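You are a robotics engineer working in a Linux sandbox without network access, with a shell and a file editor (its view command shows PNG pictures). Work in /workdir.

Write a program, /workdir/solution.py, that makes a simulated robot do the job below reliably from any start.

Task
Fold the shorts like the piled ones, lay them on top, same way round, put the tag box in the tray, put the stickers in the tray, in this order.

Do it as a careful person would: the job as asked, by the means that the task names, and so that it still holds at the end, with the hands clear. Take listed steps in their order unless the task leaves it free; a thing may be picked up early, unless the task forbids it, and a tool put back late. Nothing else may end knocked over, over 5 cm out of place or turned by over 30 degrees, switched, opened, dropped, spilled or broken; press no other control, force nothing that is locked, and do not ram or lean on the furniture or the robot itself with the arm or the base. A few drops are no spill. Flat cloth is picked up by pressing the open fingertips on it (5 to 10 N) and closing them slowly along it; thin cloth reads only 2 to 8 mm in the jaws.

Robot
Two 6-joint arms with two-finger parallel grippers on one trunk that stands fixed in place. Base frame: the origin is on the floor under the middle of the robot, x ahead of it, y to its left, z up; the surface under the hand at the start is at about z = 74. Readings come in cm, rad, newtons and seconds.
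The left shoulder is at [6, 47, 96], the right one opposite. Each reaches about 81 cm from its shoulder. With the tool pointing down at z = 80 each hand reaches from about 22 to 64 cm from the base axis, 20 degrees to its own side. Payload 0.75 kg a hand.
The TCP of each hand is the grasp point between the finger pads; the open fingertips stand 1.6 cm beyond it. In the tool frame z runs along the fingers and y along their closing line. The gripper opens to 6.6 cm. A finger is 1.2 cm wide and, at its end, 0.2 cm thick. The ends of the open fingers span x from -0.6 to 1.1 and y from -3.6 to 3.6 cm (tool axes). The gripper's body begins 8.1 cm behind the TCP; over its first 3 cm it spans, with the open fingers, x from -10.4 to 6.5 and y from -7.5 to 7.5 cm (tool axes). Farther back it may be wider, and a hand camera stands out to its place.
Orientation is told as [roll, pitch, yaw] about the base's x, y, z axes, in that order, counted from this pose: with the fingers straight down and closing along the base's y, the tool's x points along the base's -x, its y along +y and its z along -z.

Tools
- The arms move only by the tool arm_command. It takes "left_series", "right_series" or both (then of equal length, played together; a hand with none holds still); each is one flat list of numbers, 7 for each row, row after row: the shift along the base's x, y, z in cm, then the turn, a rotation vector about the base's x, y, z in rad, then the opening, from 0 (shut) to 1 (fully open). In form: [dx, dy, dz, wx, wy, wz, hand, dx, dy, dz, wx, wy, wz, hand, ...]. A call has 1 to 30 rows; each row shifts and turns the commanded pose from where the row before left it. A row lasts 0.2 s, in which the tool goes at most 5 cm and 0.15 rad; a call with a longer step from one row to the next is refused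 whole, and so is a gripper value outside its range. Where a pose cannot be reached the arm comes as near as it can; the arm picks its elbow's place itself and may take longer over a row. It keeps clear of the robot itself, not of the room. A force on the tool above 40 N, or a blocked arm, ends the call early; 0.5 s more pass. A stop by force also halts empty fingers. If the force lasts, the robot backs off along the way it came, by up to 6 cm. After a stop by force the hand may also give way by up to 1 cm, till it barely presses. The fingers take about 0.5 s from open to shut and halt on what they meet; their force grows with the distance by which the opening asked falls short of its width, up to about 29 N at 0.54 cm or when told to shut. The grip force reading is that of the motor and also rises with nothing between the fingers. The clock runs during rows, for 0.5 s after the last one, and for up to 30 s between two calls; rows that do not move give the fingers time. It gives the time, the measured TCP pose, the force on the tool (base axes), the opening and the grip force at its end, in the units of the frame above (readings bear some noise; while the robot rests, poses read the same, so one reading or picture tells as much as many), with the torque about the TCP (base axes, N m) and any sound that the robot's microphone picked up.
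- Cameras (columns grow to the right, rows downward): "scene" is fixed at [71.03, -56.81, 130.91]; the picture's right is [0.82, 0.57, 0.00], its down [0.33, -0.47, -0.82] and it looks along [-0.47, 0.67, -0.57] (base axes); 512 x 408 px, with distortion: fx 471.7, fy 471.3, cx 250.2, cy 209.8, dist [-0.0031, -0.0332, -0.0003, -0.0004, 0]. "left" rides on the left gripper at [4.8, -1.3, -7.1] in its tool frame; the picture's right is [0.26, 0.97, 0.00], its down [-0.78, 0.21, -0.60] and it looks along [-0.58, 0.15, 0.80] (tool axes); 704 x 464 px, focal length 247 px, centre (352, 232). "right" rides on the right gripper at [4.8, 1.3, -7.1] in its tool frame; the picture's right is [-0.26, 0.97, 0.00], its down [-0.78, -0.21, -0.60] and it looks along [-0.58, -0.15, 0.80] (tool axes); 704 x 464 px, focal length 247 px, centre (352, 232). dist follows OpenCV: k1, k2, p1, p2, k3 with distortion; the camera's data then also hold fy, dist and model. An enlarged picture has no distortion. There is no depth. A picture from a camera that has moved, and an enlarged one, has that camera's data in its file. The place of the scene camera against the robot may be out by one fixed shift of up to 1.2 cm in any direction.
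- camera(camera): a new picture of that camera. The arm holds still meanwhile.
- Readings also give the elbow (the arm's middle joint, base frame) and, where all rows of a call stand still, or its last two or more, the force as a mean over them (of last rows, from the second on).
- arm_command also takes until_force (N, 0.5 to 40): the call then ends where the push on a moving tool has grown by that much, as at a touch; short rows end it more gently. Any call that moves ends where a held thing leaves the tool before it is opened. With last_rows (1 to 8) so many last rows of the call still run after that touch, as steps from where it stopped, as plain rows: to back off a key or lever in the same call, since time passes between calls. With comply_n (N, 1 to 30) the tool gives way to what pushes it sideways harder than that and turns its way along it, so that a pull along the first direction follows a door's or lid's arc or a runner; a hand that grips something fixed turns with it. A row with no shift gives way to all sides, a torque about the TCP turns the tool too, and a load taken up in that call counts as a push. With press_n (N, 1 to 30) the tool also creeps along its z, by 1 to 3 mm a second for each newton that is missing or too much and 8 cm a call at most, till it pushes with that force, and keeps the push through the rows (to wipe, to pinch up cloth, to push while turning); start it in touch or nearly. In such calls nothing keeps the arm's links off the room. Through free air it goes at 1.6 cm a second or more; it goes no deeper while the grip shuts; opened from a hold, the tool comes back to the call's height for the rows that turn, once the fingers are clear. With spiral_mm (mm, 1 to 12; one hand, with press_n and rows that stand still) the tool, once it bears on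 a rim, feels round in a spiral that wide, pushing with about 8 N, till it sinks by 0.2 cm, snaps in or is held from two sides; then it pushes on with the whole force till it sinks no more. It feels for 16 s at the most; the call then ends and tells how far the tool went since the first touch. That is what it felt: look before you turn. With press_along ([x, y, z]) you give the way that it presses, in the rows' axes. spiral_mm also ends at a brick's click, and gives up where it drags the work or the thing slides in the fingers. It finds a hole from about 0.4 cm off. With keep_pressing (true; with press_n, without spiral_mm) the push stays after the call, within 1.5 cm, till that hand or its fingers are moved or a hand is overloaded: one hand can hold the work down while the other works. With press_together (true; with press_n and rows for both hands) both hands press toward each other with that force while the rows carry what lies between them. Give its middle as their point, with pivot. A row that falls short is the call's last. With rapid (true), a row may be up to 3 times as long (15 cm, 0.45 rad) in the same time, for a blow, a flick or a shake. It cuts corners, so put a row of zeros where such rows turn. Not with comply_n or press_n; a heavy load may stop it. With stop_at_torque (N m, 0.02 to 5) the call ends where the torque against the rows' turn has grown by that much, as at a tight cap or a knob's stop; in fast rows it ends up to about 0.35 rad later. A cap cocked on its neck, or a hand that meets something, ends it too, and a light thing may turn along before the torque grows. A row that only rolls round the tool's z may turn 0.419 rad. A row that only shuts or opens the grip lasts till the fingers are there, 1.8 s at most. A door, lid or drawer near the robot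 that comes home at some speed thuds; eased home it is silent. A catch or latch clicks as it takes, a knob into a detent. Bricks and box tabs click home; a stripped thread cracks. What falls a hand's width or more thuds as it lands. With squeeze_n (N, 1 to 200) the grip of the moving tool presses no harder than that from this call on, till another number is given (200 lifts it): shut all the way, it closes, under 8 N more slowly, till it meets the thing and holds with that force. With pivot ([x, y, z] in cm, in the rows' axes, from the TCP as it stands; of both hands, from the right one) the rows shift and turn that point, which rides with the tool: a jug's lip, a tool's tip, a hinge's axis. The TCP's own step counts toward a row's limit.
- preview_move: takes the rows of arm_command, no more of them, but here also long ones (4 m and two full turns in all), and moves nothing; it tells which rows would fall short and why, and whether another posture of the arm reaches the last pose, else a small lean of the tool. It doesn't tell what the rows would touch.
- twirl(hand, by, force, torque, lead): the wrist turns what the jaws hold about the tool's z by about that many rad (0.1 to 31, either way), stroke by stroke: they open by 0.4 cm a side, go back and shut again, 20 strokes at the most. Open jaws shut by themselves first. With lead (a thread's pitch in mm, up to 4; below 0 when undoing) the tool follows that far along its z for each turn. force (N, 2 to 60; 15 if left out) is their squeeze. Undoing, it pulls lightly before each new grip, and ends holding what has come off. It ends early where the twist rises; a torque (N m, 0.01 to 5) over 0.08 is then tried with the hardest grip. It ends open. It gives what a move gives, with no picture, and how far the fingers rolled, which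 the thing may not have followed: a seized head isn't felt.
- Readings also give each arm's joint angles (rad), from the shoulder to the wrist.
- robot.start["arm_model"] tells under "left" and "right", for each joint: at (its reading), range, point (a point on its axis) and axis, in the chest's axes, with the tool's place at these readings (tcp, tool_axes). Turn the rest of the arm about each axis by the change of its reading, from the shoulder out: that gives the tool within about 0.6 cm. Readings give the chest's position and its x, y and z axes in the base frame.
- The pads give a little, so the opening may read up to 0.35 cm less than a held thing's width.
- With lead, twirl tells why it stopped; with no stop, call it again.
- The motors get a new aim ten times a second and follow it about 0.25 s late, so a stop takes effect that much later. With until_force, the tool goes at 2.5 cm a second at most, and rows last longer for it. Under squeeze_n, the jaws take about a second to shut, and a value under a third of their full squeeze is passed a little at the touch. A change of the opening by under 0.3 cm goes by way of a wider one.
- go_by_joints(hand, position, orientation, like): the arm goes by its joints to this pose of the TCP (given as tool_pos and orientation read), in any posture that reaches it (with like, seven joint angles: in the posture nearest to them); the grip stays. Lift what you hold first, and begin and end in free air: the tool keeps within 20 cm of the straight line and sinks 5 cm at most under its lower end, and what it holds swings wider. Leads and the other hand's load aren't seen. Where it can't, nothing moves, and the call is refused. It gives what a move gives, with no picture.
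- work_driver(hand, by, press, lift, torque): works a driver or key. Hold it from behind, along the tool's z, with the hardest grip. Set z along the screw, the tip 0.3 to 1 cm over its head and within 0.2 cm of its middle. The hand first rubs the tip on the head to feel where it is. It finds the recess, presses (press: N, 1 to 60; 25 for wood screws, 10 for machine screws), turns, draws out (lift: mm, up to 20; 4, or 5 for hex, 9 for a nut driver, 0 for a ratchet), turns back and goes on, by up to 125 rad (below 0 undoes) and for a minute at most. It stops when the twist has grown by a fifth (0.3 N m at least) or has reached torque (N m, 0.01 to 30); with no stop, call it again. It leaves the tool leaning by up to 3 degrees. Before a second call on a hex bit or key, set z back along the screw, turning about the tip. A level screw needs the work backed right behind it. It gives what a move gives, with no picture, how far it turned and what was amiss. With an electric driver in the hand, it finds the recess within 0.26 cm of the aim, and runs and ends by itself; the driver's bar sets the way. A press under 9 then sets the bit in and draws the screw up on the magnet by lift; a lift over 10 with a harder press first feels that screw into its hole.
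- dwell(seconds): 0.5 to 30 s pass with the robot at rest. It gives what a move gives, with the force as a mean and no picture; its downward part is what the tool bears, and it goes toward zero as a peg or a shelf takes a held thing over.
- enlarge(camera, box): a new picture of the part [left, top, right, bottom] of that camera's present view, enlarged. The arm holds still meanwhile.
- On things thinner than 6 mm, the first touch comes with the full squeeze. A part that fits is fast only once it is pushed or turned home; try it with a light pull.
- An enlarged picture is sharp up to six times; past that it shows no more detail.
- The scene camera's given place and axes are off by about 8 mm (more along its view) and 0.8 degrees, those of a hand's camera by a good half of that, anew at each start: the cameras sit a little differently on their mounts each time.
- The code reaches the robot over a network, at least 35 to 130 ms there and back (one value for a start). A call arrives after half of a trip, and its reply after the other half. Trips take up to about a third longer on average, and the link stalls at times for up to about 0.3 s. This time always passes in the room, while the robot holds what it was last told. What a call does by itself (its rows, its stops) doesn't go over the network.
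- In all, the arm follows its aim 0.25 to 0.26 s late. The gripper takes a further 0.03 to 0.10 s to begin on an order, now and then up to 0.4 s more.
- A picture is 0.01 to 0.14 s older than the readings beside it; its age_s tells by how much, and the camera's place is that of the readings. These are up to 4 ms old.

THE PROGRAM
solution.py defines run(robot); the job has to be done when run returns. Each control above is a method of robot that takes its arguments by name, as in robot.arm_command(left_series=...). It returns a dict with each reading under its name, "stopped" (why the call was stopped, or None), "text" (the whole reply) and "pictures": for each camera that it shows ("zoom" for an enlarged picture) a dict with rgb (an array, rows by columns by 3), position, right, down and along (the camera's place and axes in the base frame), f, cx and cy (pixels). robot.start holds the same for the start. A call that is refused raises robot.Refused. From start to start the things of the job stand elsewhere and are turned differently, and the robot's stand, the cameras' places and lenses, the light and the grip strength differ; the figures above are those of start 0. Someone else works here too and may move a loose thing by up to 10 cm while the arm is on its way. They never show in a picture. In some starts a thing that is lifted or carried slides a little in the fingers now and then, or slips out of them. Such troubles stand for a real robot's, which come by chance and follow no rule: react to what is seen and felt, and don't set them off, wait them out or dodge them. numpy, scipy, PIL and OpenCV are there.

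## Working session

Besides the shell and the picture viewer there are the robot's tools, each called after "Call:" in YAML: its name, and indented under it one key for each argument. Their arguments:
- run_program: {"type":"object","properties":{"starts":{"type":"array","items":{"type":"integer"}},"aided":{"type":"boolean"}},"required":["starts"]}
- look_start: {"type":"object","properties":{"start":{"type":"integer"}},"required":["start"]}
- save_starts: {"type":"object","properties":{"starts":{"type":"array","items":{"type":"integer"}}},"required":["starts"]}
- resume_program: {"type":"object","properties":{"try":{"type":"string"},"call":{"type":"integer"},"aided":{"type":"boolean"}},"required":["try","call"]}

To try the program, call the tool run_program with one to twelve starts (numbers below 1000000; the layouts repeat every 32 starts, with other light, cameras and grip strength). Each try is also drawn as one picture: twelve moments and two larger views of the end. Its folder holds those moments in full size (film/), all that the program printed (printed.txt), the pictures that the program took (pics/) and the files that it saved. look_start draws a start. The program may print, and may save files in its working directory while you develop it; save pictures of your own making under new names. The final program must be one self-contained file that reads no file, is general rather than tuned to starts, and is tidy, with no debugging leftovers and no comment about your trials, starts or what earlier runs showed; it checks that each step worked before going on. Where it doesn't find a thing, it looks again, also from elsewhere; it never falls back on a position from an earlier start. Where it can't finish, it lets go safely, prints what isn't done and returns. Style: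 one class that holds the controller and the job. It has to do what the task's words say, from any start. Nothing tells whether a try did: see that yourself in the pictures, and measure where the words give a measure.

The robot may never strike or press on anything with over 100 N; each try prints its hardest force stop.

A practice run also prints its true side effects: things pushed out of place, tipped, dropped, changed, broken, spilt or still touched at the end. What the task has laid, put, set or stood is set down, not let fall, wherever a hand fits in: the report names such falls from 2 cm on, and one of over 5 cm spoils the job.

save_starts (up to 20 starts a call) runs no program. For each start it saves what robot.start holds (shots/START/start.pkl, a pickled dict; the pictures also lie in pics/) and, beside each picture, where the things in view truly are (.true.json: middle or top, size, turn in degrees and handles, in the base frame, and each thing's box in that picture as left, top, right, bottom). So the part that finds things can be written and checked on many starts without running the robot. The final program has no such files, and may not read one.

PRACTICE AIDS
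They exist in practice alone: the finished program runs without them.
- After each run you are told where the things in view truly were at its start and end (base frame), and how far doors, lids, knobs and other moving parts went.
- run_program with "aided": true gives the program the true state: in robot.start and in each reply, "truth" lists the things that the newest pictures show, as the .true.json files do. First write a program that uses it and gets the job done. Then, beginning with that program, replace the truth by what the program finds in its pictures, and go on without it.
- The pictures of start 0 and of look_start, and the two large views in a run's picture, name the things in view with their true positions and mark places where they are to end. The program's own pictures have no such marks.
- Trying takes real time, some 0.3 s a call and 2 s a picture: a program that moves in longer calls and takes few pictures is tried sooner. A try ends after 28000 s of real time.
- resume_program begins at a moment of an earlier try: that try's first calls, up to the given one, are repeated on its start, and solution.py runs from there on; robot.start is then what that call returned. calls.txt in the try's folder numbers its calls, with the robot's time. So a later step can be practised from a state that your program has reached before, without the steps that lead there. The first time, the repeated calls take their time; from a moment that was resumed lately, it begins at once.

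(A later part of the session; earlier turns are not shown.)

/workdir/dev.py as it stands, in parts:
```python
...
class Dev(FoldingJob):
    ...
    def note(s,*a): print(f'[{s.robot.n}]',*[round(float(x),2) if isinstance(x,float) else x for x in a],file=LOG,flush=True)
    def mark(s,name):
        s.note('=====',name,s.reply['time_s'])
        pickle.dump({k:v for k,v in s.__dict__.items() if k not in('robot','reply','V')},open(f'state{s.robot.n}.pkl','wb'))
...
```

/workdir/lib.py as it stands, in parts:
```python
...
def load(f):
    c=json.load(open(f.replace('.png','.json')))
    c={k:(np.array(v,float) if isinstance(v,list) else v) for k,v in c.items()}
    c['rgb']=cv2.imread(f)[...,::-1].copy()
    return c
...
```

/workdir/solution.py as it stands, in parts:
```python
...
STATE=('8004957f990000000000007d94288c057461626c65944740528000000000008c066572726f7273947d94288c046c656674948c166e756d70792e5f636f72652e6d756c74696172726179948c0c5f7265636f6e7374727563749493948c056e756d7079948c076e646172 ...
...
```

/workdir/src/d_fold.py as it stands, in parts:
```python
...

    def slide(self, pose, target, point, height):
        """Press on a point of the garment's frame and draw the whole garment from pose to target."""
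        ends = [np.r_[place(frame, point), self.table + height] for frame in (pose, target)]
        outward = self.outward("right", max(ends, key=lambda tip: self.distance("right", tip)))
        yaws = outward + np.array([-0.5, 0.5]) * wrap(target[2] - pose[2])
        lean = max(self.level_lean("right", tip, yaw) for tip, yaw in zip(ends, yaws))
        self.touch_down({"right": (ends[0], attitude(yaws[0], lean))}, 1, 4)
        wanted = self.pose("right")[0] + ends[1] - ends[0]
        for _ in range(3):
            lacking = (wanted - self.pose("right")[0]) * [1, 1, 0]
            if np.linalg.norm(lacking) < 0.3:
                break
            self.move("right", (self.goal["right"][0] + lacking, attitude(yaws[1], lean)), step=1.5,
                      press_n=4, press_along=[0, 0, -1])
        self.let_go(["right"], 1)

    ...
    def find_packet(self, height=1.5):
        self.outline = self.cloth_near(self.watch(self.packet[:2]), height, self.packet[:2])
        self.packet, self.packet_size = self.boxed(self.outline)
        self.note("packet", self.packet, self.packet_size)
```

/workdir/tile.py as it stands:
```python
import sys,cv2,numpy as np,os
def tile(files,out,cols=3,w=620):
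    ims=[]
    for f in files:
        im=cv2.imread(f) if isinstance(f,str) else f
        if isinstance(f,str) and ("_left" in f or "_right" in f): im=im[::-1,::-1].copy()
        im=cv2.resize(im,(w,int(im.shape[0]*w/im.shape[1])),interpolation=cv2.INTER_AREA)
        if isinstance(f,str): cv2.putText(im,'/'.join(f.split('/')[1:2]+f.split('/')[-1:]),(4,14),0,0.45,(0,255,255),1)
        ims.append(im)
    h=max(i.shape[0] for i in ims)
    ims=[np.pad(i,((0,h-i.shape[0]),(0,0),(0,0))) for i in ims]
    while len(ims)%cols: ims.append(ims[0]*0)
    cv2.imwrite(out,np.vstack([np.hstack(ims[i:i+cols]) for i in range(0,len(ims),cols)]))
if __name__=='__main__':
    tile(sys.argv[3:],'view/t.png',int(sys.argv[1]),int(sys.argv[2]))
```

```bash
cd /workdir && cat src/f_tray.py src/z_end.py; cat dev.py mk2.py x3.py x4.py
```

```text
    # ------------------------------------------------------------------ the tray

    @staticmethod
    def top_face(name, yaw, cell):
        """A picture of a thing's white top face: the box's rectangle or the roll's ring."""
        length, width, _ = SIZES[name]
        steps = np.arange(-round(4.5 / cell), round(4.5 / cell) + 1) * cell
        own = np.abs(relative(np.array([0, 0, yaw]), np.stack(np.meshgrid(steps, steps), -1)))
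        if name == "tag box":
            inside = ([length / 2, width / 2] - own).min(-1)
        else:
            radius = np.linalg.norm(own, axis=-1)
            inside = np.minimum(width / 2 - radius, radius - 0.235 * width)
        return np.clip(0.5 + inside / (2 * cell), 0, 1).astype(np.float32)

    @staticmethod
    def edge_field(picture):
        """The strength of a picture's edges and their direction, whichever side is the brighter."""
        slopes = np.gradient(picture)
        angle = 2 * np.arctan2(*slopes)
        return np.hypot(*slopes), np.array([np.cos(angle), np.sin(angle)])

    def spot_thing(self, view, name, around, reach, base=0.0):
        """The plane pose at which a thing's top face fits the view's edges best, and the fit (0 to 1)."""
        cell = CELL / 2
        steps = np.arange(-reach - 5, reach + 5, cell)
        cells = np.stack(np.broadcast_arrays(around[0] + steps[None], around[1] + steps[:, None],
                                             self.table + base + SIZES[name][2]), -1)
        pixels = np.clip(self.project(view, cells), -9, 9999).astype(np.float32)
        white = cv2.remap(view["smooth"].min(2), pixels, None, cv2.INTER_LINEAR, borderMode=cv2.BORDER_REPLICATE)
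        pale = (view["labels"] <= BARE) & (view["smooth"].min(2) > 0.3 * white.max())
        pale = cv2.remap(pale.astype(np.float32), pixels, None, cv2.INTER_NEAREST)
        ink = cv2.morphologyEx(white, cv2.MORPH_BLACKHAT, np.ones((13, 13), np.uint8))
        ink = np.clip(ink / 10 - 0.5, 0, 1) * cv2.erode(cv2.dilate(pale, np.ones((7, 7))), np.ones((15, 15)))
        strength, seen = self.edge_field(cv2.GaussianBlur(white, (0, 0), 1))
        seen *= strength / (strength + 1.5)
        within = np.linalg.norm(cells[..., :2] - around[:2], axis=-1) < reach
        best = (None, -1.0)
        for yaw in range(0, 180, 4 if name == "tag box" else 180):
            face = self.top_face(name, yaw, cell)
            strength, wanted = self.edge_field(face)
            fit = sum(cv2.filter2D(seen[i], -1, wanted[i] * strength / strength.sum()) for i in (0, 1))
            fit *= within * cv2.filter2D(pale, -1, face / face.sum())
            if name == "tag box":
                label = cv2.erode(face, np.ones((11, 11)))
                fit *= np.minimum(cv2.filter2D(ink, -1, label / label.sum()) / 0.08, 1)
            if fit.max() > best[1]:
                best = np.r_[cells.reshape(-1, 3)[fit.argmax(), :2], yaw], fit.max()
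        return best

    def find_tray(self):
        """Find the tray from afar, then measure its rim from two sides."""
        beside = place(self.first_lie, [12, self.hem_width + 12])
        for shift in ((0, 0), (0, 18), (15, 0), (0, -18)):
            views = self.look("left", beside + shift, 28)
            found = [line for line in self.outlines(self.top_view(views, TRAY_RIM, TRAY))
                     if self.boxed(line)[1].max() < 25]
            if found:
                centre = found[0].mean(0)
                views += self.look("left", centre + [3, 4], 20, -70)
                for line in self.outlines(self.top_view(views, TRAY_RIM, TRAY)):
                    if np.linalg.norm(line.mean(0) - centre) < 3:
                        self.tray, self.tray_size = self.boxed(line)
                        self.note("tray", self.tray, self.tray_size)
                        return
        raise RuntimeError("the tray was not found")

    def base_at(self, point):
        """The height of what a thing stands on at a place."""
        return TRAY_FLOOR if (np.abs(relative(self.tray, point[:2])) < self.tray_size / 2).all() else 0.0

    def find_thing(self, name):
        best = (None, 0.0)
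        for ahead, aside, height, yaw in ((-17, 4, 30, 0), (-10, 20, 24, -60), (-17, -6, 20, 0), (-17, 14, 20, 0),
                                          (0, 12, 26, 0), (-3, -8, 26, -30)):
            for view in self.look("left", self.tray[:2] + [ahead, aside], height, yaw):
                best = max(best, self.spot_thing(view, name, self.tray[:2] + [-8, 2], 30), key=lambda found: found[1])
            self.note("seen", name, *best)
            if best[1] > 0.7:
                break
        if best[1] < 0.5:
            raise RuntimeError(f"the {name} was not found")
        return best[0]

    def grip_yaw(self, name, pose, others):
        """Across the box; round the roll, where the fingers have the most room."""
        if name == "tag box":
            return wrap(pose[2] + 20, 180) - 20

        def room(yaw):
            fingers = place(np.r_[pose[:2], yaw], [[0, -4], [0, 4]])
            gaps = [np.linalg.norm(np.maximum(np.abs(relative(other, fingers)) - np.array(size[:2]) / 2, 0), axis=1)
                    for other, size in others]
            return min(np.min(gaps), 3) - abs(yaw) / 200

        return max(range(-90, 90, 10), key=room)

    def pick(self, name):
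        """Centre the open fingers over the thing by sight, then grip it; False if that failed."""
        pose = self.find_thing(name)
        _, width, height = SIZES[name]
        base = self.base_at(pose)
        yaw = self.grip_yaw(name, pose, [(self.tray, self.tray_size)])
        self.travel("left", np.r_[pose[:2], self.table + 8], attitude(yaw), opening=1)
        for _ in range(3):
            seen, fit = self.spot_thing(self.snap("left"), name, pose, 4, base)
            self.note("close", name, seen, fit)
            if fit < 0.45:
                return False
            moved, pose = np.linalg.norm(seen[:2] - pose[:2]), seen
            if name == "tag box":
                yaw += wrap(pose[2] - yaw, 180)
            if moved < 1:
                break
            self.move("left", (np.r_[pose[:2], self.table + 8], attitude(yaw)))
        grip = np.r_[pose[:2], self.table + base + 0.9]
        for tilt in (0, 5, 10, 15):
            turn = attitude(0, -tilt) * attitude(yaw)
            if self.possible("left", grip - 0.3 * UP, turn):
                break
        for tip in (grip + (height + 0.2) * UP, grip):
            self.move("left", (tip, turn), step=1.2)
            self.settle("left")
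        self.hold(["left"], 7, opening=0, squeeze_n=20)
        return self.holds(name)

    def holds(self, name):
        return abs(self.width("left") - SIZES[name][1]) < 0.6

    def set_in_tray(self, name):
        """Carry the held thing just over the rim and stand it on the tray's floor; False if it slipped."""
        aside, yaw = (-2.7, 0) if name == "tag box" else (3.7, -90)
        start, turn = self.goal["left"]
        end, end_turn = place(self.tray, [0, aside]), attitude(self.tray[2] + yaw)
        level = self.table + TRAY_RIM + 2.7
        for tip, attitude_there in ((np.r_[start[:2], level], turn), (np.r_[end, level], end_turn),
                                    (np.r_[end, self.table + 2.4], end_turn)):
            arrived = self.move("left", (tip, attitude_there), step=2)
            if not (arrived and self.holds(name)):
                return False
            self.settle("left")
        self.press(["left"], 2)
        return self.holds(name)

    def put_in_tray(self, name):
        for _ in range(4):
            self.find_tray()
            done = self.pick(name) and self.set_in_tray(name)
            spot = self.pose("left")[0]
            self.let_go(["left"], min(1, (SIZES[name][1] + 1.1) / FULL_WIDTH))
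            if done:
                pose, fit = self.spot_thing(self.snap("left"), name, spot, 3, TRAY_FLOOR)
                self.note("placed", name, pose, fit)
                if fit > 0.5 and self.base_at(pose):
                    return
        raise RuntimeError(f"the {name} could not be put in the tray")

    # ------------------------------------------------------------------ the job

    def fold(self):
        self.survey()
        self.bring_waist_near()
        self.fold_waist()
        self.bring_hem_back()
        self.fold_leg()
        self.bring_between_hands()
        self.tuck_legs()

    def stack(self):
        self.bring_beside_pile()
        self.draw_onto_pile()
        self.park("right")

    def withdraw(self):
        """Set down whatever is still held and take both hands away."""
        holding = [hand for hand in HANDS if self.gripping(hand)]
        if holding:
            self.press(holding, 3)
            self.let_go(holding, 1)
        for hand in HANDS:
            self.park(hand)

    def run(self):
        steps = [("fold the shorts", self.fold), ("lay them on the pile", self.stack),
                 ("put the tag box in the tray", lambda: self.put_in_tray("tag box")),
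                 ("put the stickers in the tray", lambda: self.put_in_tray("stickers"))]
        try:
            while steps:
                steps[0][1]()
                steps.pop(0)
        except (RuntimeError, self.robot.Refused) as trouble:
            print(f"Stopped: {trouble}. Not done: {', '.join(name for name, _ in steps)}.")
        self.withdraw()


def run(robot):
    FoldingJob(robot).run()

import pickle,time,traceback
np.set_printoptions(precision=1,suppress=True,linewidth=200)
LOG=open('log.txt','w')
class Rec:
    def __init__(s,r): s.r=r;s.start=r.start;s.Refused=r.Refused;s.n=0;s.truth=r.start.get('truth',[])
    def __getattr__(s,k):
        def f(**kw):
            s.n+=1;o=getattr(s.r,k)(**kw)
            if k=='camera': s.truth=o.get('truth',[])
            return o
        return f
class Dev(FoldingJob):
    def __init__(s,robot,state=None,n0=0):
        super().__init__(Rec(robot));s.V=[];s.robot.n=n0
        if state: s.__dict__.update(pickle.loads(bytes.fromhex(state)))
    def note(s,*a): print(f'[{s.robot.n}]',*[round(float(x),2) if isinstance(x,float) else x for x in a],file=LOG,flush=True)
    def mark(s,name):
        s.note('=====',name,s.reply['time_s'])
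        pickle.dump({k:v for k,v in s.__dict__.items() if k not in('robot','reply','V')},open(f'state{s.robot.n}.pkl','wb'))
    def play(s,tracks,**kw):
        r=super().play(tracks,**kw);q=s.reply
        extra=[l for l in q['text'].split('\n') if not l.startswith(('left_','right_','chest','time_s','right joints','left joints'))]
        for h in tracks: s.note('  .',h[0],'tip',s.pose(h)[0],'goal',s.goal[h][0],'F',q[h+'_contact_force'],'w',q[h+'_gripper_width'],kw.get('press_n',''),q['stopped'] or '',*extra)
        if not r: s.note('STOP',q['stopped'],*extra)
        return r
    def snap(s,h,picture=None):
        v=super().snap(h,picture);s.V.append({k:x for k,x in v.items() if k not in('rgb','smooth','labels')});s.V[-1].update(n=s.robot.n,truth=s.robot.truth)
        cv2.imwrite(f'v{s.robot.n:03d}_{h}.png',v['rgb'][...,::-1]);pickle.dump(s.V,open('views.pkl','wb'))
        for t in s.robot.truth:
            if 'own_corners' in t:
                m=(t['own_corners'],t['neck'],t['top_z'])
                if m!=getattr(s,'lastT',None): s.note('T',*m)
                s.lastT=m
        return v
    def calibrate(s,views):
        r=super().calibrate(views);s.note('cal',*r,[np.degrees(e[:6]) for e in s.errors.values()]);return r
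    def steps(s,*names):
        try:
            for n in names: (getattr(s,n)() if isinstance(n,str) else getattr(s,n[0])(*n[1:]));s.mark(n)
        except Exception: s.note(traceback.format_exc());s.mark('fail')
    def peek(s,*cams):
        for c in cams or('scene',):
            v=s.robot.camera(camera=c)['pictures'][c]
            if c=='left':
                q=np.array([v['right'],v['down'],v['along']])@(np.r_[s.pile[:2]+[8,10],77]-v['position']);u=v['f']*q[:2]/q[2]+[v['cx'],v['cy']]
                z=s.robot.enlarge(camera=c,box=[int(x) for x in(u[0]-110,u[1]-70,u[0]+110,u[1]+70)])['pictures']['zoom']['rgb'];cv2.imwrite(f'z{s.robot.n:03d}.png',z[::-1,::-1,::-1])
        for t in s.robot.truth:
            if 'own_corners' in t: s.note('T',t['own_corners'],t['neck'],t['top_z'])
    def zoom(s,point,half=20,c='left'):
        v=s.robot.camera(camera=c)['pictures'][c];v=dict(v,hand=c,sensitivity=s.sensitivity(c,*s.reading(c),np.array(v['position']),camera=True))
        u=s.project(v,np.array(point,float));r=half*v['f']/((point-v['position'])@v['along'])
        z=s.robot.enlarge(camera=c,box=[int(x) for x in np.clip((u[0]-r,u[1]-r*.66,u[0]+r,u[1]+r*.66),0,(703,463,703,463))])['pictures']['zoom']['rgb'];cv2.imwrite(f'z{s.robot.n:03d}.png',z[::-1,::-1,::-1])
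        for t in s.robot.truth:
            if 'own_corners' in t: s.note('T',t['own_corners'],t['neck'],t['top_z'])
    def own(s,c='right'):
        z=s.robot.camera(camera=c)['pictures'][c]['rgb'];cv2.imwrite(f'z{s.robot.n:03d}.png',z[::-1,::-1,::-1])
    def find_mount(s,h,views):
        r=super().find_mount(h,views);s.note('mount',h,s.errors[h][12:].round(2).tolist(),r);return r
    def show(s):
        s.park('right');s.travel('left',np.array([33,max(s.pile[1]+66,-14),112.]),attitude(-88,50),0);s.zoom(np.r_[s.pile[:2],77],24);s.park('left')
# mk2.py experiment.py [try call]
import sys,pickle,glob
K={tuple(pickle.load(open(f,'rb'))['pictures']['scene']['position'].round(2).tolist()):int(f.split('/')[1]) for f in glob.glob('shots/*/start.pkl')}
s=''.join(open(f).read() for f in sorted(glob.glob('src/[a-y]_*.py')))+open('dev.py').read()
s+=f"KEYS={K}\ndef which(robot):\n    p=robot.start['pictures']['scene']['position']\n    return KEYS[min(KEYS,key=lambda k:np.linalg.norm(p-k))]\n"
s+=f"STATE={(open(f'runs/{sys.argv[2]}/state{sys.argv[3]}.pkl','rb').read().hex(),int(sys.argv[3])) if len(sys.argv)>2 else ()}\n"
s+=open(sys.argv[1]).read()
compile(s,'solution.py','exec');open('solution.py','w').write(s)
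def run(robot):
    j=Dev(robot);k=which(robot)
    j.P={0:{},3:dict(bwipe=1.8),16:dict(dyaw=60),28:dict(bwipe=1.8,dyaw=60),14:{},1:dict(awipe=1.5),2:dict(bwipe=1.5,awipe=1.5),6:dict(dyaw=60,dopen=.6),21:dict(dopen=.6),30:dict(bu=.5)}[k]
    j.steps('survey','bring_waist_near','fold_waist','bring_hem_back','fold_leg','bring_between_hands','tuck_legs','bring_beside_pile','draw_onto_pile','show')
    if k in(28,14): j.steps(('put_in_tray','tag box'),('put_in_tray','stickers'))
def run(robot):
    j=Dev(robot,*STATE);j.P=dict()
    j.steps('bring_beside_pile')
    j.travel('left',np.array([26,-19,104.]),attitude(-72,60),0)
    j.steps('draw_onto_pile')
```

```bash
cd /workdir && cat rep.py lastv.py one.sh stages.py; ls runs | tail -30; ls shots | tr '\n' ' '
```

```text
# rep.py RUN : truth measures per stage
from off import *
import re
np.set_printoptions(precision=1)
f=lambda a:re.sub(r' +',' ',str(np.array(a))).replace('[ ','[')
for d in sorted(glob.glob(f'runs/{sys.argv[1]}_*')):
    j=loadrun(d[5:]);L=open(d+'/log.txt').read();M={m[1]:int(m[0]) for m in re.findall(r'\[(\d+)\] ===== (\S+)',L)}
    T=lambda n:[shortsT(v) for v in j.V if v['n']<=M[n] and shortsT(v)][-1]
    o=[d[9:],str(j.P).replace("'",'').replace(' ','')]
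    if 'fold_leg' in M:
        t=T('fold_leg');C=np.array(t['own_corners']);fr=np.r_[0,0,bearing(C[2]-C[1])-13.9];c=relative(fr,C[:,:2])
        o+=['A',f([*(c[0]-c[1]),C[0,2]-74]),'B',f([*(c[3]-c[2]),C[3,2]-74]),'top',f(t['top_z']-74)[:3]]
    if 'tuck_legs' in M:
        p=re.findall(r'packet \[.*\] (\[.*\])',L);o+=['pk',p[0]]
    if 'draw_onto_pile' in M:
        t=T('draw_onto_pile');P=max([q for v in j.V for q in v['truth'] if q['name'].startswith('folded')],key=lambda q:q['centre'][2]);fr=np.r_[P['centre'][:2],P['yaw']+90]
        c=relative(fr,np.array(t['own_corners']+[t['neck']]+t['corners'])[:,:2])
        o+=['\n    hem',f(c[0]),f(c[1]),'waist',f(c[2]),f(c[3]),'neck',f(c[4]),'fold',f(farthest(c,heading(135))),f(farthest(c,heading(-135))),'OUT far/left/near/right',f(np.r_[c.max(0),-c.min(0)]-np.array([13.9,15.85]*2)),'h',round(t['top_z']-77.2,1),t['lies_open']]
    print(*o)
    for l in L.split('\n'):
        if 'STOP' in l or 'Error' in l or 'Refused' in l: print('    !',l[:150])
# ortho of the last watch with the pile's first true box
from off import *
ims=[]
for d in sorted(glob.glob(f'runs/{sys.argv[1]}_*')):
    if '= draw_onto' not in open(d+'/log.txt').read(): continue
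    j=loadrun(d[5:]);P=max([q for v in j.V for q in v['truth'] if q['name'].startswith('folded')][:2],key=lambda q:q['centre'][2])
    R=[v for v in j.V if v['hand']=='right'];T=shortsT(R[-1])
    im,px=ortho(j,[R[i] for i in(-2,-1,-4,-3)],P['centre'],(42,46),4,10,d[5:]);ims.append(im)
    cv2.polylines(im,[px(place(np.r_[P['centre'][:2],P['yaw']+90],np.array([[1,1],[1,-1],[-1,-1],[-1,1]])*[13.9,15.85]))],True,(0,255,0),1)
    for p,col in zip(px(T['own_corners']+[T['neck']]),[(0,255,0),(255,0,0),(255,0,0),(0,255,0),(0,255,255)]): cv2.circle(im,tuple(p),3,col,-1)
tile(ims,'view/t.png',min(len(ims),5),380)
R=$(ls -d runs/* | tail -1); N=${R:5:3}; rm -f view/t.png; python3 lastv.py $N; mv view/t.png view/o.png; python3 rep.py $N; python3 - <<E
import sys;sys.path.insert(0,'.')
from off import *
o=cv2.imread('view/o.png');o=np.pad(o,((0,0),(70,70),(0,0)))
tile(sorted(glob.glob('$R/z*.png'))+[o],'view/t.png',3,520)
E
# stages.py RUN_startK... : ortho of every watch after the survey
from off import *
ims=[];cols=0
for name in sys.argv[1:]:
    j=loadrun(name);S=sorted(int(f.split('state')[1][:-4]) for f in glob.glob(j.dir+'state*.pkl'))
    V=[v for v in j.V if v['n']>S[0] or j.V[0]['n']>5];row=[]
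    for i in range(0,len(V)-3,4):
        T=shortsT(V[i+3]) or shortsT(V[i]);P=np.array(T['own_corners']+[T['neck']]);c=np.array(T['centre'][:2])
        im,px=ortho(j,[V[i+k] for k in(2,3,0,1)],c,(62,56),1 if T['centre'][2]<77 else 4.2,5.5,f"{name} {V[i]['n']}");row.append(im)
        for p,q,col in zip(px(P),P,[(0,255,0),(255,0,0),(255,0,0),(0,255,0),(0,255,255)]): cv2.circle(im,tuple(p),3,col,-1);cv2.putText(im,f'{q[2]-74:.1f}',tuple(p+[4,0]),0,0.4,col,1)
    ims.append(row);cols=max(cols,len(row))
tile([r[i] if i<len(r) else r[0]*0 for r in ims for i in range(cols)],'view/t.png',cols,ims[0][0].shape[1])
018_start2
018_start26
018_start28
018_start6
018_start8
019_start8
020_start8
021_start8
022_start0
023_start1
023_start13
023_start14
023_start16
023_start18
023_start2
023_start21
023_start28
023_start3
023_start30
024_start0
024_start1
024_start14
024_start16
024_start2
024_start21
024_start28
024_start3
024_start30
024_start6
025_start8
0 1 10 11 12 13 14 15 16 17 18 19 2 20 21 22 23 24 25 26 27 28 29 3 30 31 4 5 6 7 8 9 
```

View /workdir/start0/pics/000_scene.png

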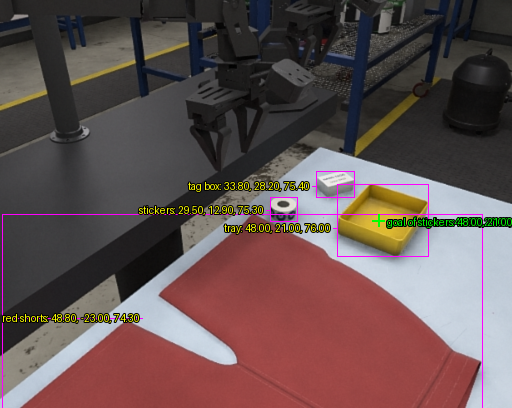

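```bash
cd /workdir && cat off.py; python3 stages.py 024_start28 024_start14 024_start0; python3 rep.py 024; python3 rep.py 025
```

```text
import pickle,glob,cv2,numpy as np,json,sys
np.set_printoptions(precision=2,suppress=True,linewidth=170)
exec(''.join(open(f).read() for f in sorted(glob.glob('/workdir/src/[a-y]_*.py'))))
class Rb:
    def __init__(s,k): s.start=pickle.load(open(f'/workdir/shots/{k%32}/start.pkl','rb'))
from tile import tile
def loadrun(name,n=None):
    k=int(name.split('start')[1]);j=FoldingJob(Rb(k));d=f'/workdir/runs/{name}/'
    S=sorted(glob.glob(d+'state*.pkl'),key=lambda f:int(f.split('state')[1][:-4]))
    j.__dict__.update(pickle.load(open(S[-1] if n is None else d+f'state{n}.pkl','rb')));j.note=print
    j.V=pickle.load(open(d+'views.pkl','rb'));j.dir=d;return j
def getview(j,v):
    s=v['sensitivity'];w=j.snap(v['hand'],dict(v,rgb=cv2.imread(j.dir+f"v{v['n']:03d}_{v['hand']}.png")[...,::-1].copy()));w['sensitivity']=s
    if 'tool' in v: w['tool']=v['tool'];w['open']=v['open']
    else:
        p=j.robot.start['pictures'][v['hand']];t,R=j.reading(v['hand']);A=lambda q:np.array([q['right'],q['down'],q['along']]).T;D=Rotation.from_matrix(A(v)@A(p).T)
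        w['tool']=(v['position']+D.apply(t-p['position']),D*R);w['open']=(w['labels'][330:400,340:364]!=0).mean()>.3 or w['smooth'][240:300,345:360].max(2).mean()>80
    return w
def ortho(j,views,c,size=(60,60),h=1,s=7,label=''):
    X,Y=np.meshgrid(c[0]+size[0]/2-np.arange(int(size[0]*s))/s,c[1]+size[1]/2-np.arange(int(size[1]*s))/s,indexing='ij')
    out=np.zeros(X.shape+(3,),np.uint8);done=np.zeros(X.shape,bool)
    for v in views:
        v=getview(j,v) if 'rgb' not in v else v;uv=np.clip(j.project(v,np.stack([X,Y,X*0+74+h],-1)),-9,9999).astype(np.float32)
        im=cv2.remap(v['rgb'],uv,None,cv2.INTER_CUBIC);ok=cv2.remap(cv2.erode(cv2.morphologyEx((v['labels']>0).astype(np.uint8),cv2.MORPH_CLOSE,np.ones((9,9))),np.ones((7,7))),uv,None,cv2.INTER_NEAREST)>0
        out[ok&~done]=im[ok&~done];done|=ok
    out=out[...,::-1].copy();cv2.putText(out,label,(3,14),0,0.5,(0,255,255),1)
    return out,lambda P:np.int32(np.c_[(c[1]+size[1]/2-np.array(P)[:,1])*s,(c[0]+size[0]/2-np.array(P)[:,0])*s])
def shortsT(v): return ([t for t in v['truth'] if 'own_corners' in t] or [None])[0]
start0 {} A [-0.6 1.1 2.4] B [-1.6 0.1 1.7] top 2.5 pk [27.4 28.9] 
    hem [7.2 -3. ] [6.9 -13.5] waist [11.5 -6.7] [10.1 -6.6] neck [13.8 12.1] fold [-13.5 15. ] [-10.3 -13.1] OUT far/left/near/right [-0.1 -0.9 -0.4 -2.3] h 4.2 0.29
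start1 {awipe:1.5} A [0.1 1. 2.6] B [-1.2 0.3 2. ] top 2.7
    !     raise RuntimeError(f"the {hand} hand cannot press at {np.round(tip)}")
    ! RuntimeError: the left hand cannot press at [53. -4. 75.]
start14 {} A [0.4 0.5 1.8] B [-2. -2. 2.1] top 2.5 pk [28.3 30.1] 
    hem [5.2 -10.1] [4.6 -14.4] waist [14.1 -3.8] [11.4 -6.3] neck [14.2 12.3] fold [-13.1 15.4] [-12.7 -10.8] OUT far/left/near/right [0.6 -0.5 -0.8 -1.5] h 3.6 0.29
start16 {dyaw:60} A [0.3 -0.6 1.6] B [-1.6 -2.5 1.7] top 2.5 pk [27.8 29.6] 
    hem [9.9 -8.5] [6.3 -12.6] waist [13.8 -2.5] [12.1 -5.3] neck [13.3 13.8] fold [-14.4 14.3] [-11.5 -11.7] OUT far/left/near/right [-0.1 -0.8 0.5 -3.2] h 4.0 0.29
    ! [141] STOP stopped in row 3 (left hand): the held thing left the tool; the commanded pose is now the measured one stopped in row 3 (left hand): the he
start2 {bwipe:1.5,awipe:1.5} A [-0.3 1.6 1.2] B [-1.6 -2. 2.2] top 2.5
    !     raise RuntimeError(f"the {hand} hand cannot press at {np.round(tip)}")
    ! RuntimeError: the left hand cannot press at [53. -1. 75.]
start21 {dopen:0.6} A [0.9 2. 2.7] B [-1.9 -2.3 1.4] top 2.7 pk [27.5 29.4] 
    hem [9.7 -4. ] [11.8 -8.2] waist [12.9 -3.3] [11.6 -5.7] neck [13.2 13.2] fold [-12.8 15.7] [-10.6 -11.1] OUT far/left/near/right [-0.7 -0.2 -1.1 -4.8] h 3.1 0.26
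    ! [120] STOP None right hand out of reach, approached as far as the arm can: row 7 (row 7: the arm would meet the robot's body; short by 0.7 cm and 0.0 
start28 {bwipe:1.8,dyaw:60} A [2.7 2.4 3. ] B [-1.8 0.1 2. ] top 3.0 pk [27.6 28.9] 
    hem [11.8 -7.7] [12.3 -9.5] waist [13. -6.1] [11.3 -6. ] neck [15.2 12.5] fold [-12.2 15.7] [-11.1 -10.7] OUT far/left/near/right [1.3 -0.2 -1.7 -5.1] h 3.4 0.28
start3 {bwipe:1.8} A [0.1 1.1 2.5] B [-1.5 0.3 2. ] top 2.7 pk [27.5 29.2] 
    hem [5.4 -10.7] [6.9 -12.3] waist [12.4 -4.5] [10.9 -4.1] neck [11.7 14.6] fold [-15.8 13.4] [-10.8 -10.6] OUT far/left/near/right [-1.5 -1.2 1.9 -3.6] h 4.5 0.27
start30 {bu:0.5} A [-0.5 -0.7 1.5] B [-1.6 -3. 1.7] top 2.4
    !     raise RuntimeError(f"the {hand} hand cannot press at {np.round(tip)}")
    ! RuntimeError: the left hand cannot press at [ 39. -14.  75.]
start6 {dyaw:60,dopen:0.6} A [0.5 0.4 1.7] B [-1.7 0.6 2. ] top 2.5 pk [27.3 29. ] 
    hem [9.2 -2. ] [13.3 -7.3] waist [16.5 1. ] [11.7 -5. ] neck [14.4 13.7] fold [-12.7 15.3] [-11.3 -10.3] OUT far/left/near/right [2.6 0.6 -1.2 -5.5] h 3.4 0.3
start8 {} 
    hem [5.1 -13.3] [5.8 -15.2] waist [13.8 -3.4] [11.1 -2.4] neck [12.8 15.8] fold [-13.7 15. ] [-13.1 -12.7] OUT far/left/near/right [-0.1 -0. -0.2 -0.6] h 3.5 0.32
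```

View /workdir/view/t.png

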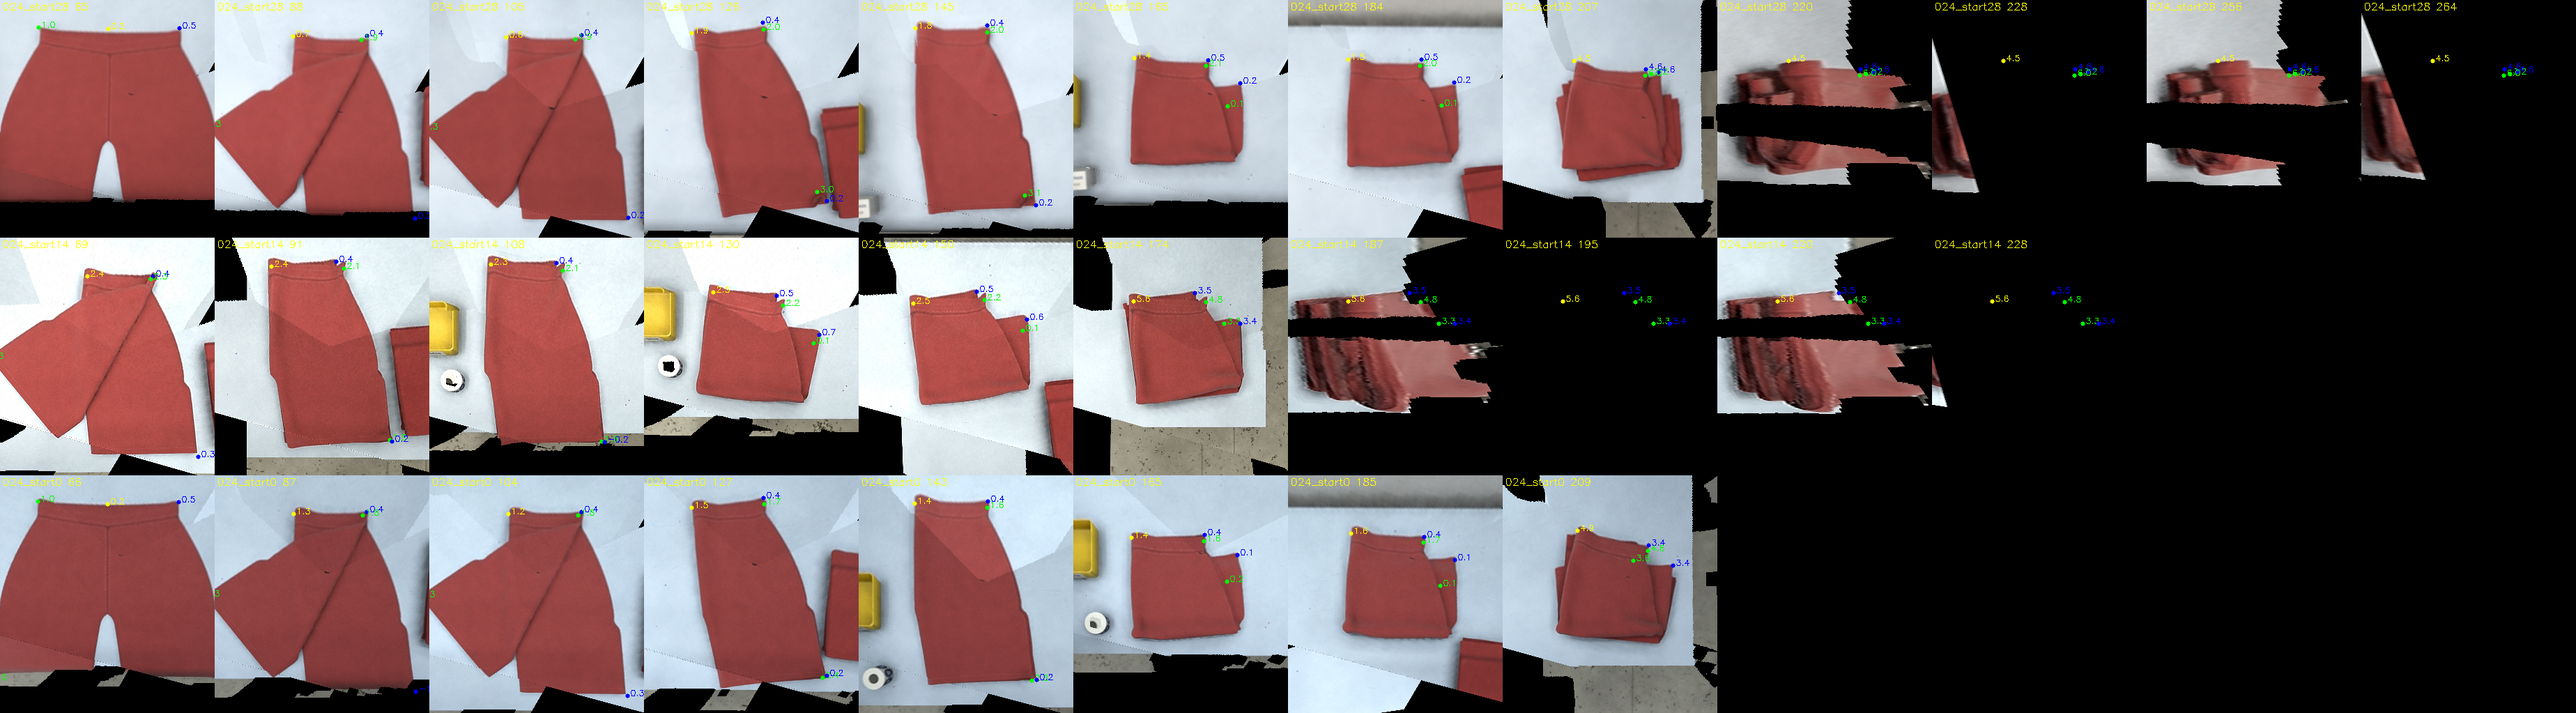

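```bash
cd /workdir && python3 - <<'E'
import glob,pickle,numpy as np,re
seen={}
for d in sorted(glob.glob('runs/*')):
    k=int(d.split('start')[1])%32
    try: V=pickle.load(open(d+'/views.pkl','rb'))
    except Exception: continue
    try: P=[q for v in V for q in v.get('truth',[]) if q['name'].startswith('folded')][:2]
    except Exception: continue
    if P and k not in seen:
        p=max(P,key=lambda q:q['centre'][2]);seen[k]=(p['centre'],p['yaw']+90)
for k in sorted(seen):
    c,y=seen[k];t=np.array(c[:2])+30*np.array([np.cos(np.radians(y)),np.sin(np.radians(y))])
    print(k,c,round(y,1),'r',np.hypot(t[0]-6,t[1]+47).round(1))
E
sed -i 's/def slide(self, pose, target, point, height):/def slide(self, pose, target, point, height, force=4):/; s/attitude(yaws\[0\], lean))}, 1, 4)/attitude(yaws[0], lean))}, 1, force)/; s/press_n=4, press_along=\[0, 0, -1\])/press_n=force, press_along=[0, 0, -1])/' src/d_fold.py
cat > x7.py <<'E'
def run(robot):
    j=Dev(robot,*STATE);j.P=dict()
    def go(target,point,force):
        j.note('GO',j.packet,target,point,force)
        j.slide(j.packet,np.array(target,float),np.array(point,float),1.2,force);j.packet=np.array(target,float);j.find_packet()
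    j.go=go
    try:
        go([66,-40,0],[-1,0],4)
        go([66,-70,0],[-10.5,2],4)
        go([66,-40,0],[-10.5,-2],8)
        go([66,-70,0],[-6,2],6)
    except Exception: j.note(traceback.format_exc())
    del j.go;j.mark('end')
E
python3 mk2.py x7.py 018_start8 138
```

```text
0 [42.5, -72.8, 76.4] -5.0 r 72.2
1 [52.1, -78.7, 76.4] 0.0 r 82.4
2 [44.0, -67.0, 76.4] 0.0 r 70.9
3 [40.8, -72.2, 76.4] -2.0 r 69.9
4 [45.5, -72.9, 76.4] -5.0 r 75.0
5 [43.0, -73.3, 76.4] -3.0 r 72.5
6 [41.1, -79.2, 76.4] 1.0 r 72.4
7 [42.2, -73.6, 76.4] 4.0 r 70.5
8 [35.3, -82.9, 76.4] 4.0 r 68.2
9 [44.9, -67.6, 76.4] -3.0 r 72.3
10 [42.4, -83.3, 76.4] 5.0 r 74.4
12 [41.4, -82.4, 76.4] 5.0 r 73.1
13 [38.6, -79.6, 76.4] 1.0 r 70.3
14 [42.7, -87.4, 76.4] 8.0 r 75.6
16 [35.6, -82.4, 76.4] -6.0 r 70.8
18 [39.5, -77.3, 76.4] 0.0 r 70.4
21 [43.4, -67.3, 76.4] 7.0 r 69.2
26 [44.1, -88.4, 76.4] -2.0 r 80.2
28 [37.6, -66.6, 76.4] 0.0 r 64.6
30 [42.5, -87.8, 76.4] 4.0 r 76.9
```

Call:
resume_program:
  try: "018_start8"
  call: 138
  aided: true

```text
start 8: the program ran to its end; ended at 324 s after 71 calls; force stops 0; side effects: none; picture: runs/026_start8/film.png
truly, at the start (base frame, cm): red shorts middle [43.8, -33.0, 74.3], its own corners (two of the hem, then the upper outer ends) [[20.0, -1.3, 74.6], [20.0, -64.7, 74.6], [68.0, -52.8, 74.7], [67.9, -13.5, 75.1]], the middle of its top edge [68.0, -33.0, 74.2], 100% lying open; tag box middle [28.0, 23.1, 75.4], turned 15.0 degrees; order tray top [43.0, 11.0, 74.4], turned -90.0 degrees; stickers middle [24.3, 9.8, 75.3], turned -157.0 degrees; tray middle [43.0, 11.0, 76.0], turned -90.0 degrees
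truly, at the end (base frame, cm): red shorts middle [63.6, -67.9, 74.9], its own corners (two of the hem, then the upper outer ends) [[65.8, -81.6, 74.1], [71.4, -85.9, 74.2], [81.0, -72.9, 74.5], [78.4, -71.3, 76.5]], the middle of its top edge [78.8, -53.4, 75.1], 34% lying open; tag box middle [28.0, 23.1, 75.4], turned 15.0 degrees; order tray top [43.0, 11.0, 74.4], turned -90.0 degrees; stickers middle [24.3, 9.8, 75.3], turned -157.0 degrees; folded red shorts middle [35.3, -82.9, 76.4], turned -86.0 degrees; folded red shorts middle [34.7, -84.0, 74.8], turned -89.0 degrees
```

```bash
cd /workdir && grep -E "GO|packet|STOP|Error" runs/026_start8/log.txt; python3 stages.py 026_start8
```

```text
[138] GO [ 39.1 -19.7  -4.8] [66, -40, 0] [-1, 0] 4
[154] packet [ 65.9 -39.8  -0.4] [28.5 31.5]
[154] GO [ 65.9 -39.8  -0.4] [66, -70, 0] [-10.5, 2] 4
[171] packet [ 65.2 -66.8  12. ] [29.3 31.1]
[171] GO [ 65.2 -66.8  12. ] [66, -40, 0] [-10.5, -2] 8
[190] packet [ 65.8 -41.6  -6.7] [29.4 31.3]
[190] GO [ 65.8 -41.6  -6.7] [66, -70, 0] [-6, 2] 6
[209] packet [ 65.5 -69.4   1.9] [29.6 31.2]
```

View /workdir/view/t.png

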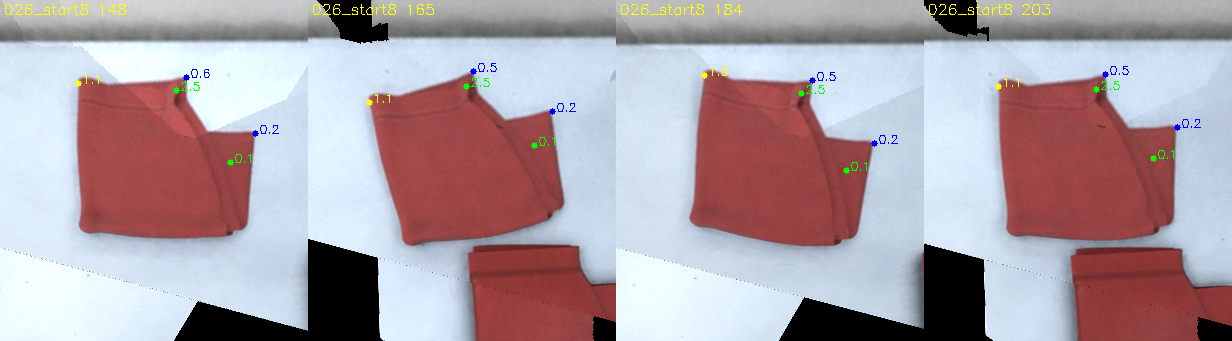

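```bash
cd /workdir && for k in 0 1 2 3 6 14 16 21 28 30; do echo "== $k"; grep -E "shorts \[|folded half|\] packet|near " runs/024_start$k/log.txt | head -5 | cut -c1-150; done
```

```text
== 0
[55] shorts [ 25.6 -23.1  -0. ] 47.49 31.48 19.61 pile [ 42.7 -72.1  -5.7] [27.  29.8] 3.17
[72] near [ 17.1 -23.1  -0. ] [ 17.4 -23.   -0.1]
[72] ===== bring_waist_near 94.4
[133] folded half [ 22.8 -26.1   4.3] [-0.9 -0.6 -0.3  0.2  0.7]
[149] folded half [28.   4.2  0.4] [-0.8 -0.7 -0.4  0.4  0.9]
== 1
[55] shorts [ 29.8 -27.8  -0.3] 47.51 31.75 19.75 pile [ 51.3 -77.9  -1.1] [26.7 29.8] 3.3
[72] near [ 20.3 -27.8  -0.3] [ 20.3 -27.9  -0.7]
[72] ===== bring_waist_near 94.6
[129] folded half [ 25.4 -30.5   3.4] [-0.6 -0.5 -0.2  0.4  0.9]
[147] folded half [32.7  2.  -1.4] [-1.  -0.8 -0.2  0.3  1.2]
== 2
[56] shorts [ 30.1 -17.9  -0. ] 47.26 31.75 19.62 pile [ 43.8 -66.2  -0.4] [27.  29.8] 3.36
[71] near [ 13.1 -17.9  -0. ] [ 12.7 -17.6  -0.9]
[71] ===== bring_waist_near 98.5
[133] folded half [ 28.5 -16.6  -1.9] [-0.9 -0.5 -0.3  0.3  1.2]
[153] folded half [33.2  5.5 -2.9] [-1.2 -1.  -0.4  0.2  1.1]
== 3
[58] shorts [ 25.3 -22.9   0.2] 47.55 31.85 19.63 pile [ 41.1 -71.3  -2.3] [27.  29.9] 3.51
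[76] near [ 16.8 -22.9   0.2] [ 17.  -22.4  -0.9]
[76] ===== bring_waist_near 97.7
[138] folded half [ 23.1 -25.2   3.7] [-0.9 -0.6 -0.2  0.3  0.7]
[158] folded half [27.5  4.5  0. ] [-1.  -0.8 -0.4  0.4  0.8]
== 6
[56] shorts [ 24.7 -28.4  -0.7] 47.34 31.63 19.63 pile [ 39.7 -79.   -0.2] [26.8 29.8] 3.21
[72] near [ 21.2 -28.4  -0.7] [ 21.6 -28.4  -1. ]
[72] ===== bring_waist_near 93.9
[133] folded half [ 23.8 -31.1   4.2] [-0.6 -0.5 -0.3  0.2  0.8]
[151] folded half [27.7  1.3 -1.6] [-1.  -0.9 -0.4  0.4  0.8]
== 14
[53] shorts [ 25.9 -38.1   0.1] 47.47 31.73 19.62 pile [ 43.5 -86.7   6.9] [27.1 30. ] 3.25
[53] ===== bring_waist_near 65.7
[97] folded half [ 25.8 -39.6   1. ] [-1.4 -0.6 -0.2  0.4  0.8]
[114] folded half [19.2 -8.  -1.8] [-1.2 -0.7 -0.2  0.4  0.8]
[136] packet [ 40.6 -23.8  -6.1] [28.3 30.1]
== 16
[55] shorts [ 20.1 -32.9  -0.3] 47.3 31.62 19.61 pile [ 35.2 -81.6  -7.5] [26.7 29.7] 3.62
[55] ===== bring_waist_near 71.1
[116] folded half [ 26.7 -32.1  -1.3] [-1.1 -0.5 -0.1  0.3  0.8]
[132] folded half [23.  -3.3 -2.1] [-1.3 -1.1 -0.4  0.5  0.9]
[157] packet [ 40.5 -18.7  -5.8] [27.8 29.6]
== 21
[55] shorts [ 24.9 -18.    0.2] 47.47 31.5 19.62 pile [ 43.  -66.4   5.8] [26.8 29.6] 3.53
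[70] near [ 12.9 -18.    0.2] [ 12.5 -18.   -0.2]
[70] ===== bring_waist_near 86.0
[130] folded half [ 21.7 -21.5   1.8] [-1.3 -0.6 -0.2  0.3  0.7]
[146] folded half [27.4  4.8 -1.1] [-1.8 -0.9 -0.3  0.3  0.9]
== 28
[56] shorts [ 19.8 -18.2  -0.4] 47.45 31.86 19.51 pile [ 36.6 -65.9  -1.5] [26.9 29.7] 3.5
[71] near [ 13.3 -18.2  -0.4] [ 13.5 -18.1  -0.8]
[71] ===== bring_waist_near 87.1
[132] folded half [ 21.6 -22.2   4.5] [-1.3 -0.9 -0.3  0.3  0.7]
[151] folded half [22.1  4.8 -0.3] [-1.4 -0.9 -0.3  0.3  0.9]
== 30
[55] shorts [ 24.7 -38.1  -0.2] 46.98 31.5 19.49 pile [ 41.8 -87.2   2.8] [27.  29.9] 3.31
[55] ===== bring_waist_near 70.8
[99] folded half [ 25.7 -38.8  -1. ] [-1.  -0.4  0.   0.7  1.2]
[115] folded half [19.2 -8.6 -2.3] [-1.2 -0.7 -0.   0.8  1.1]
```

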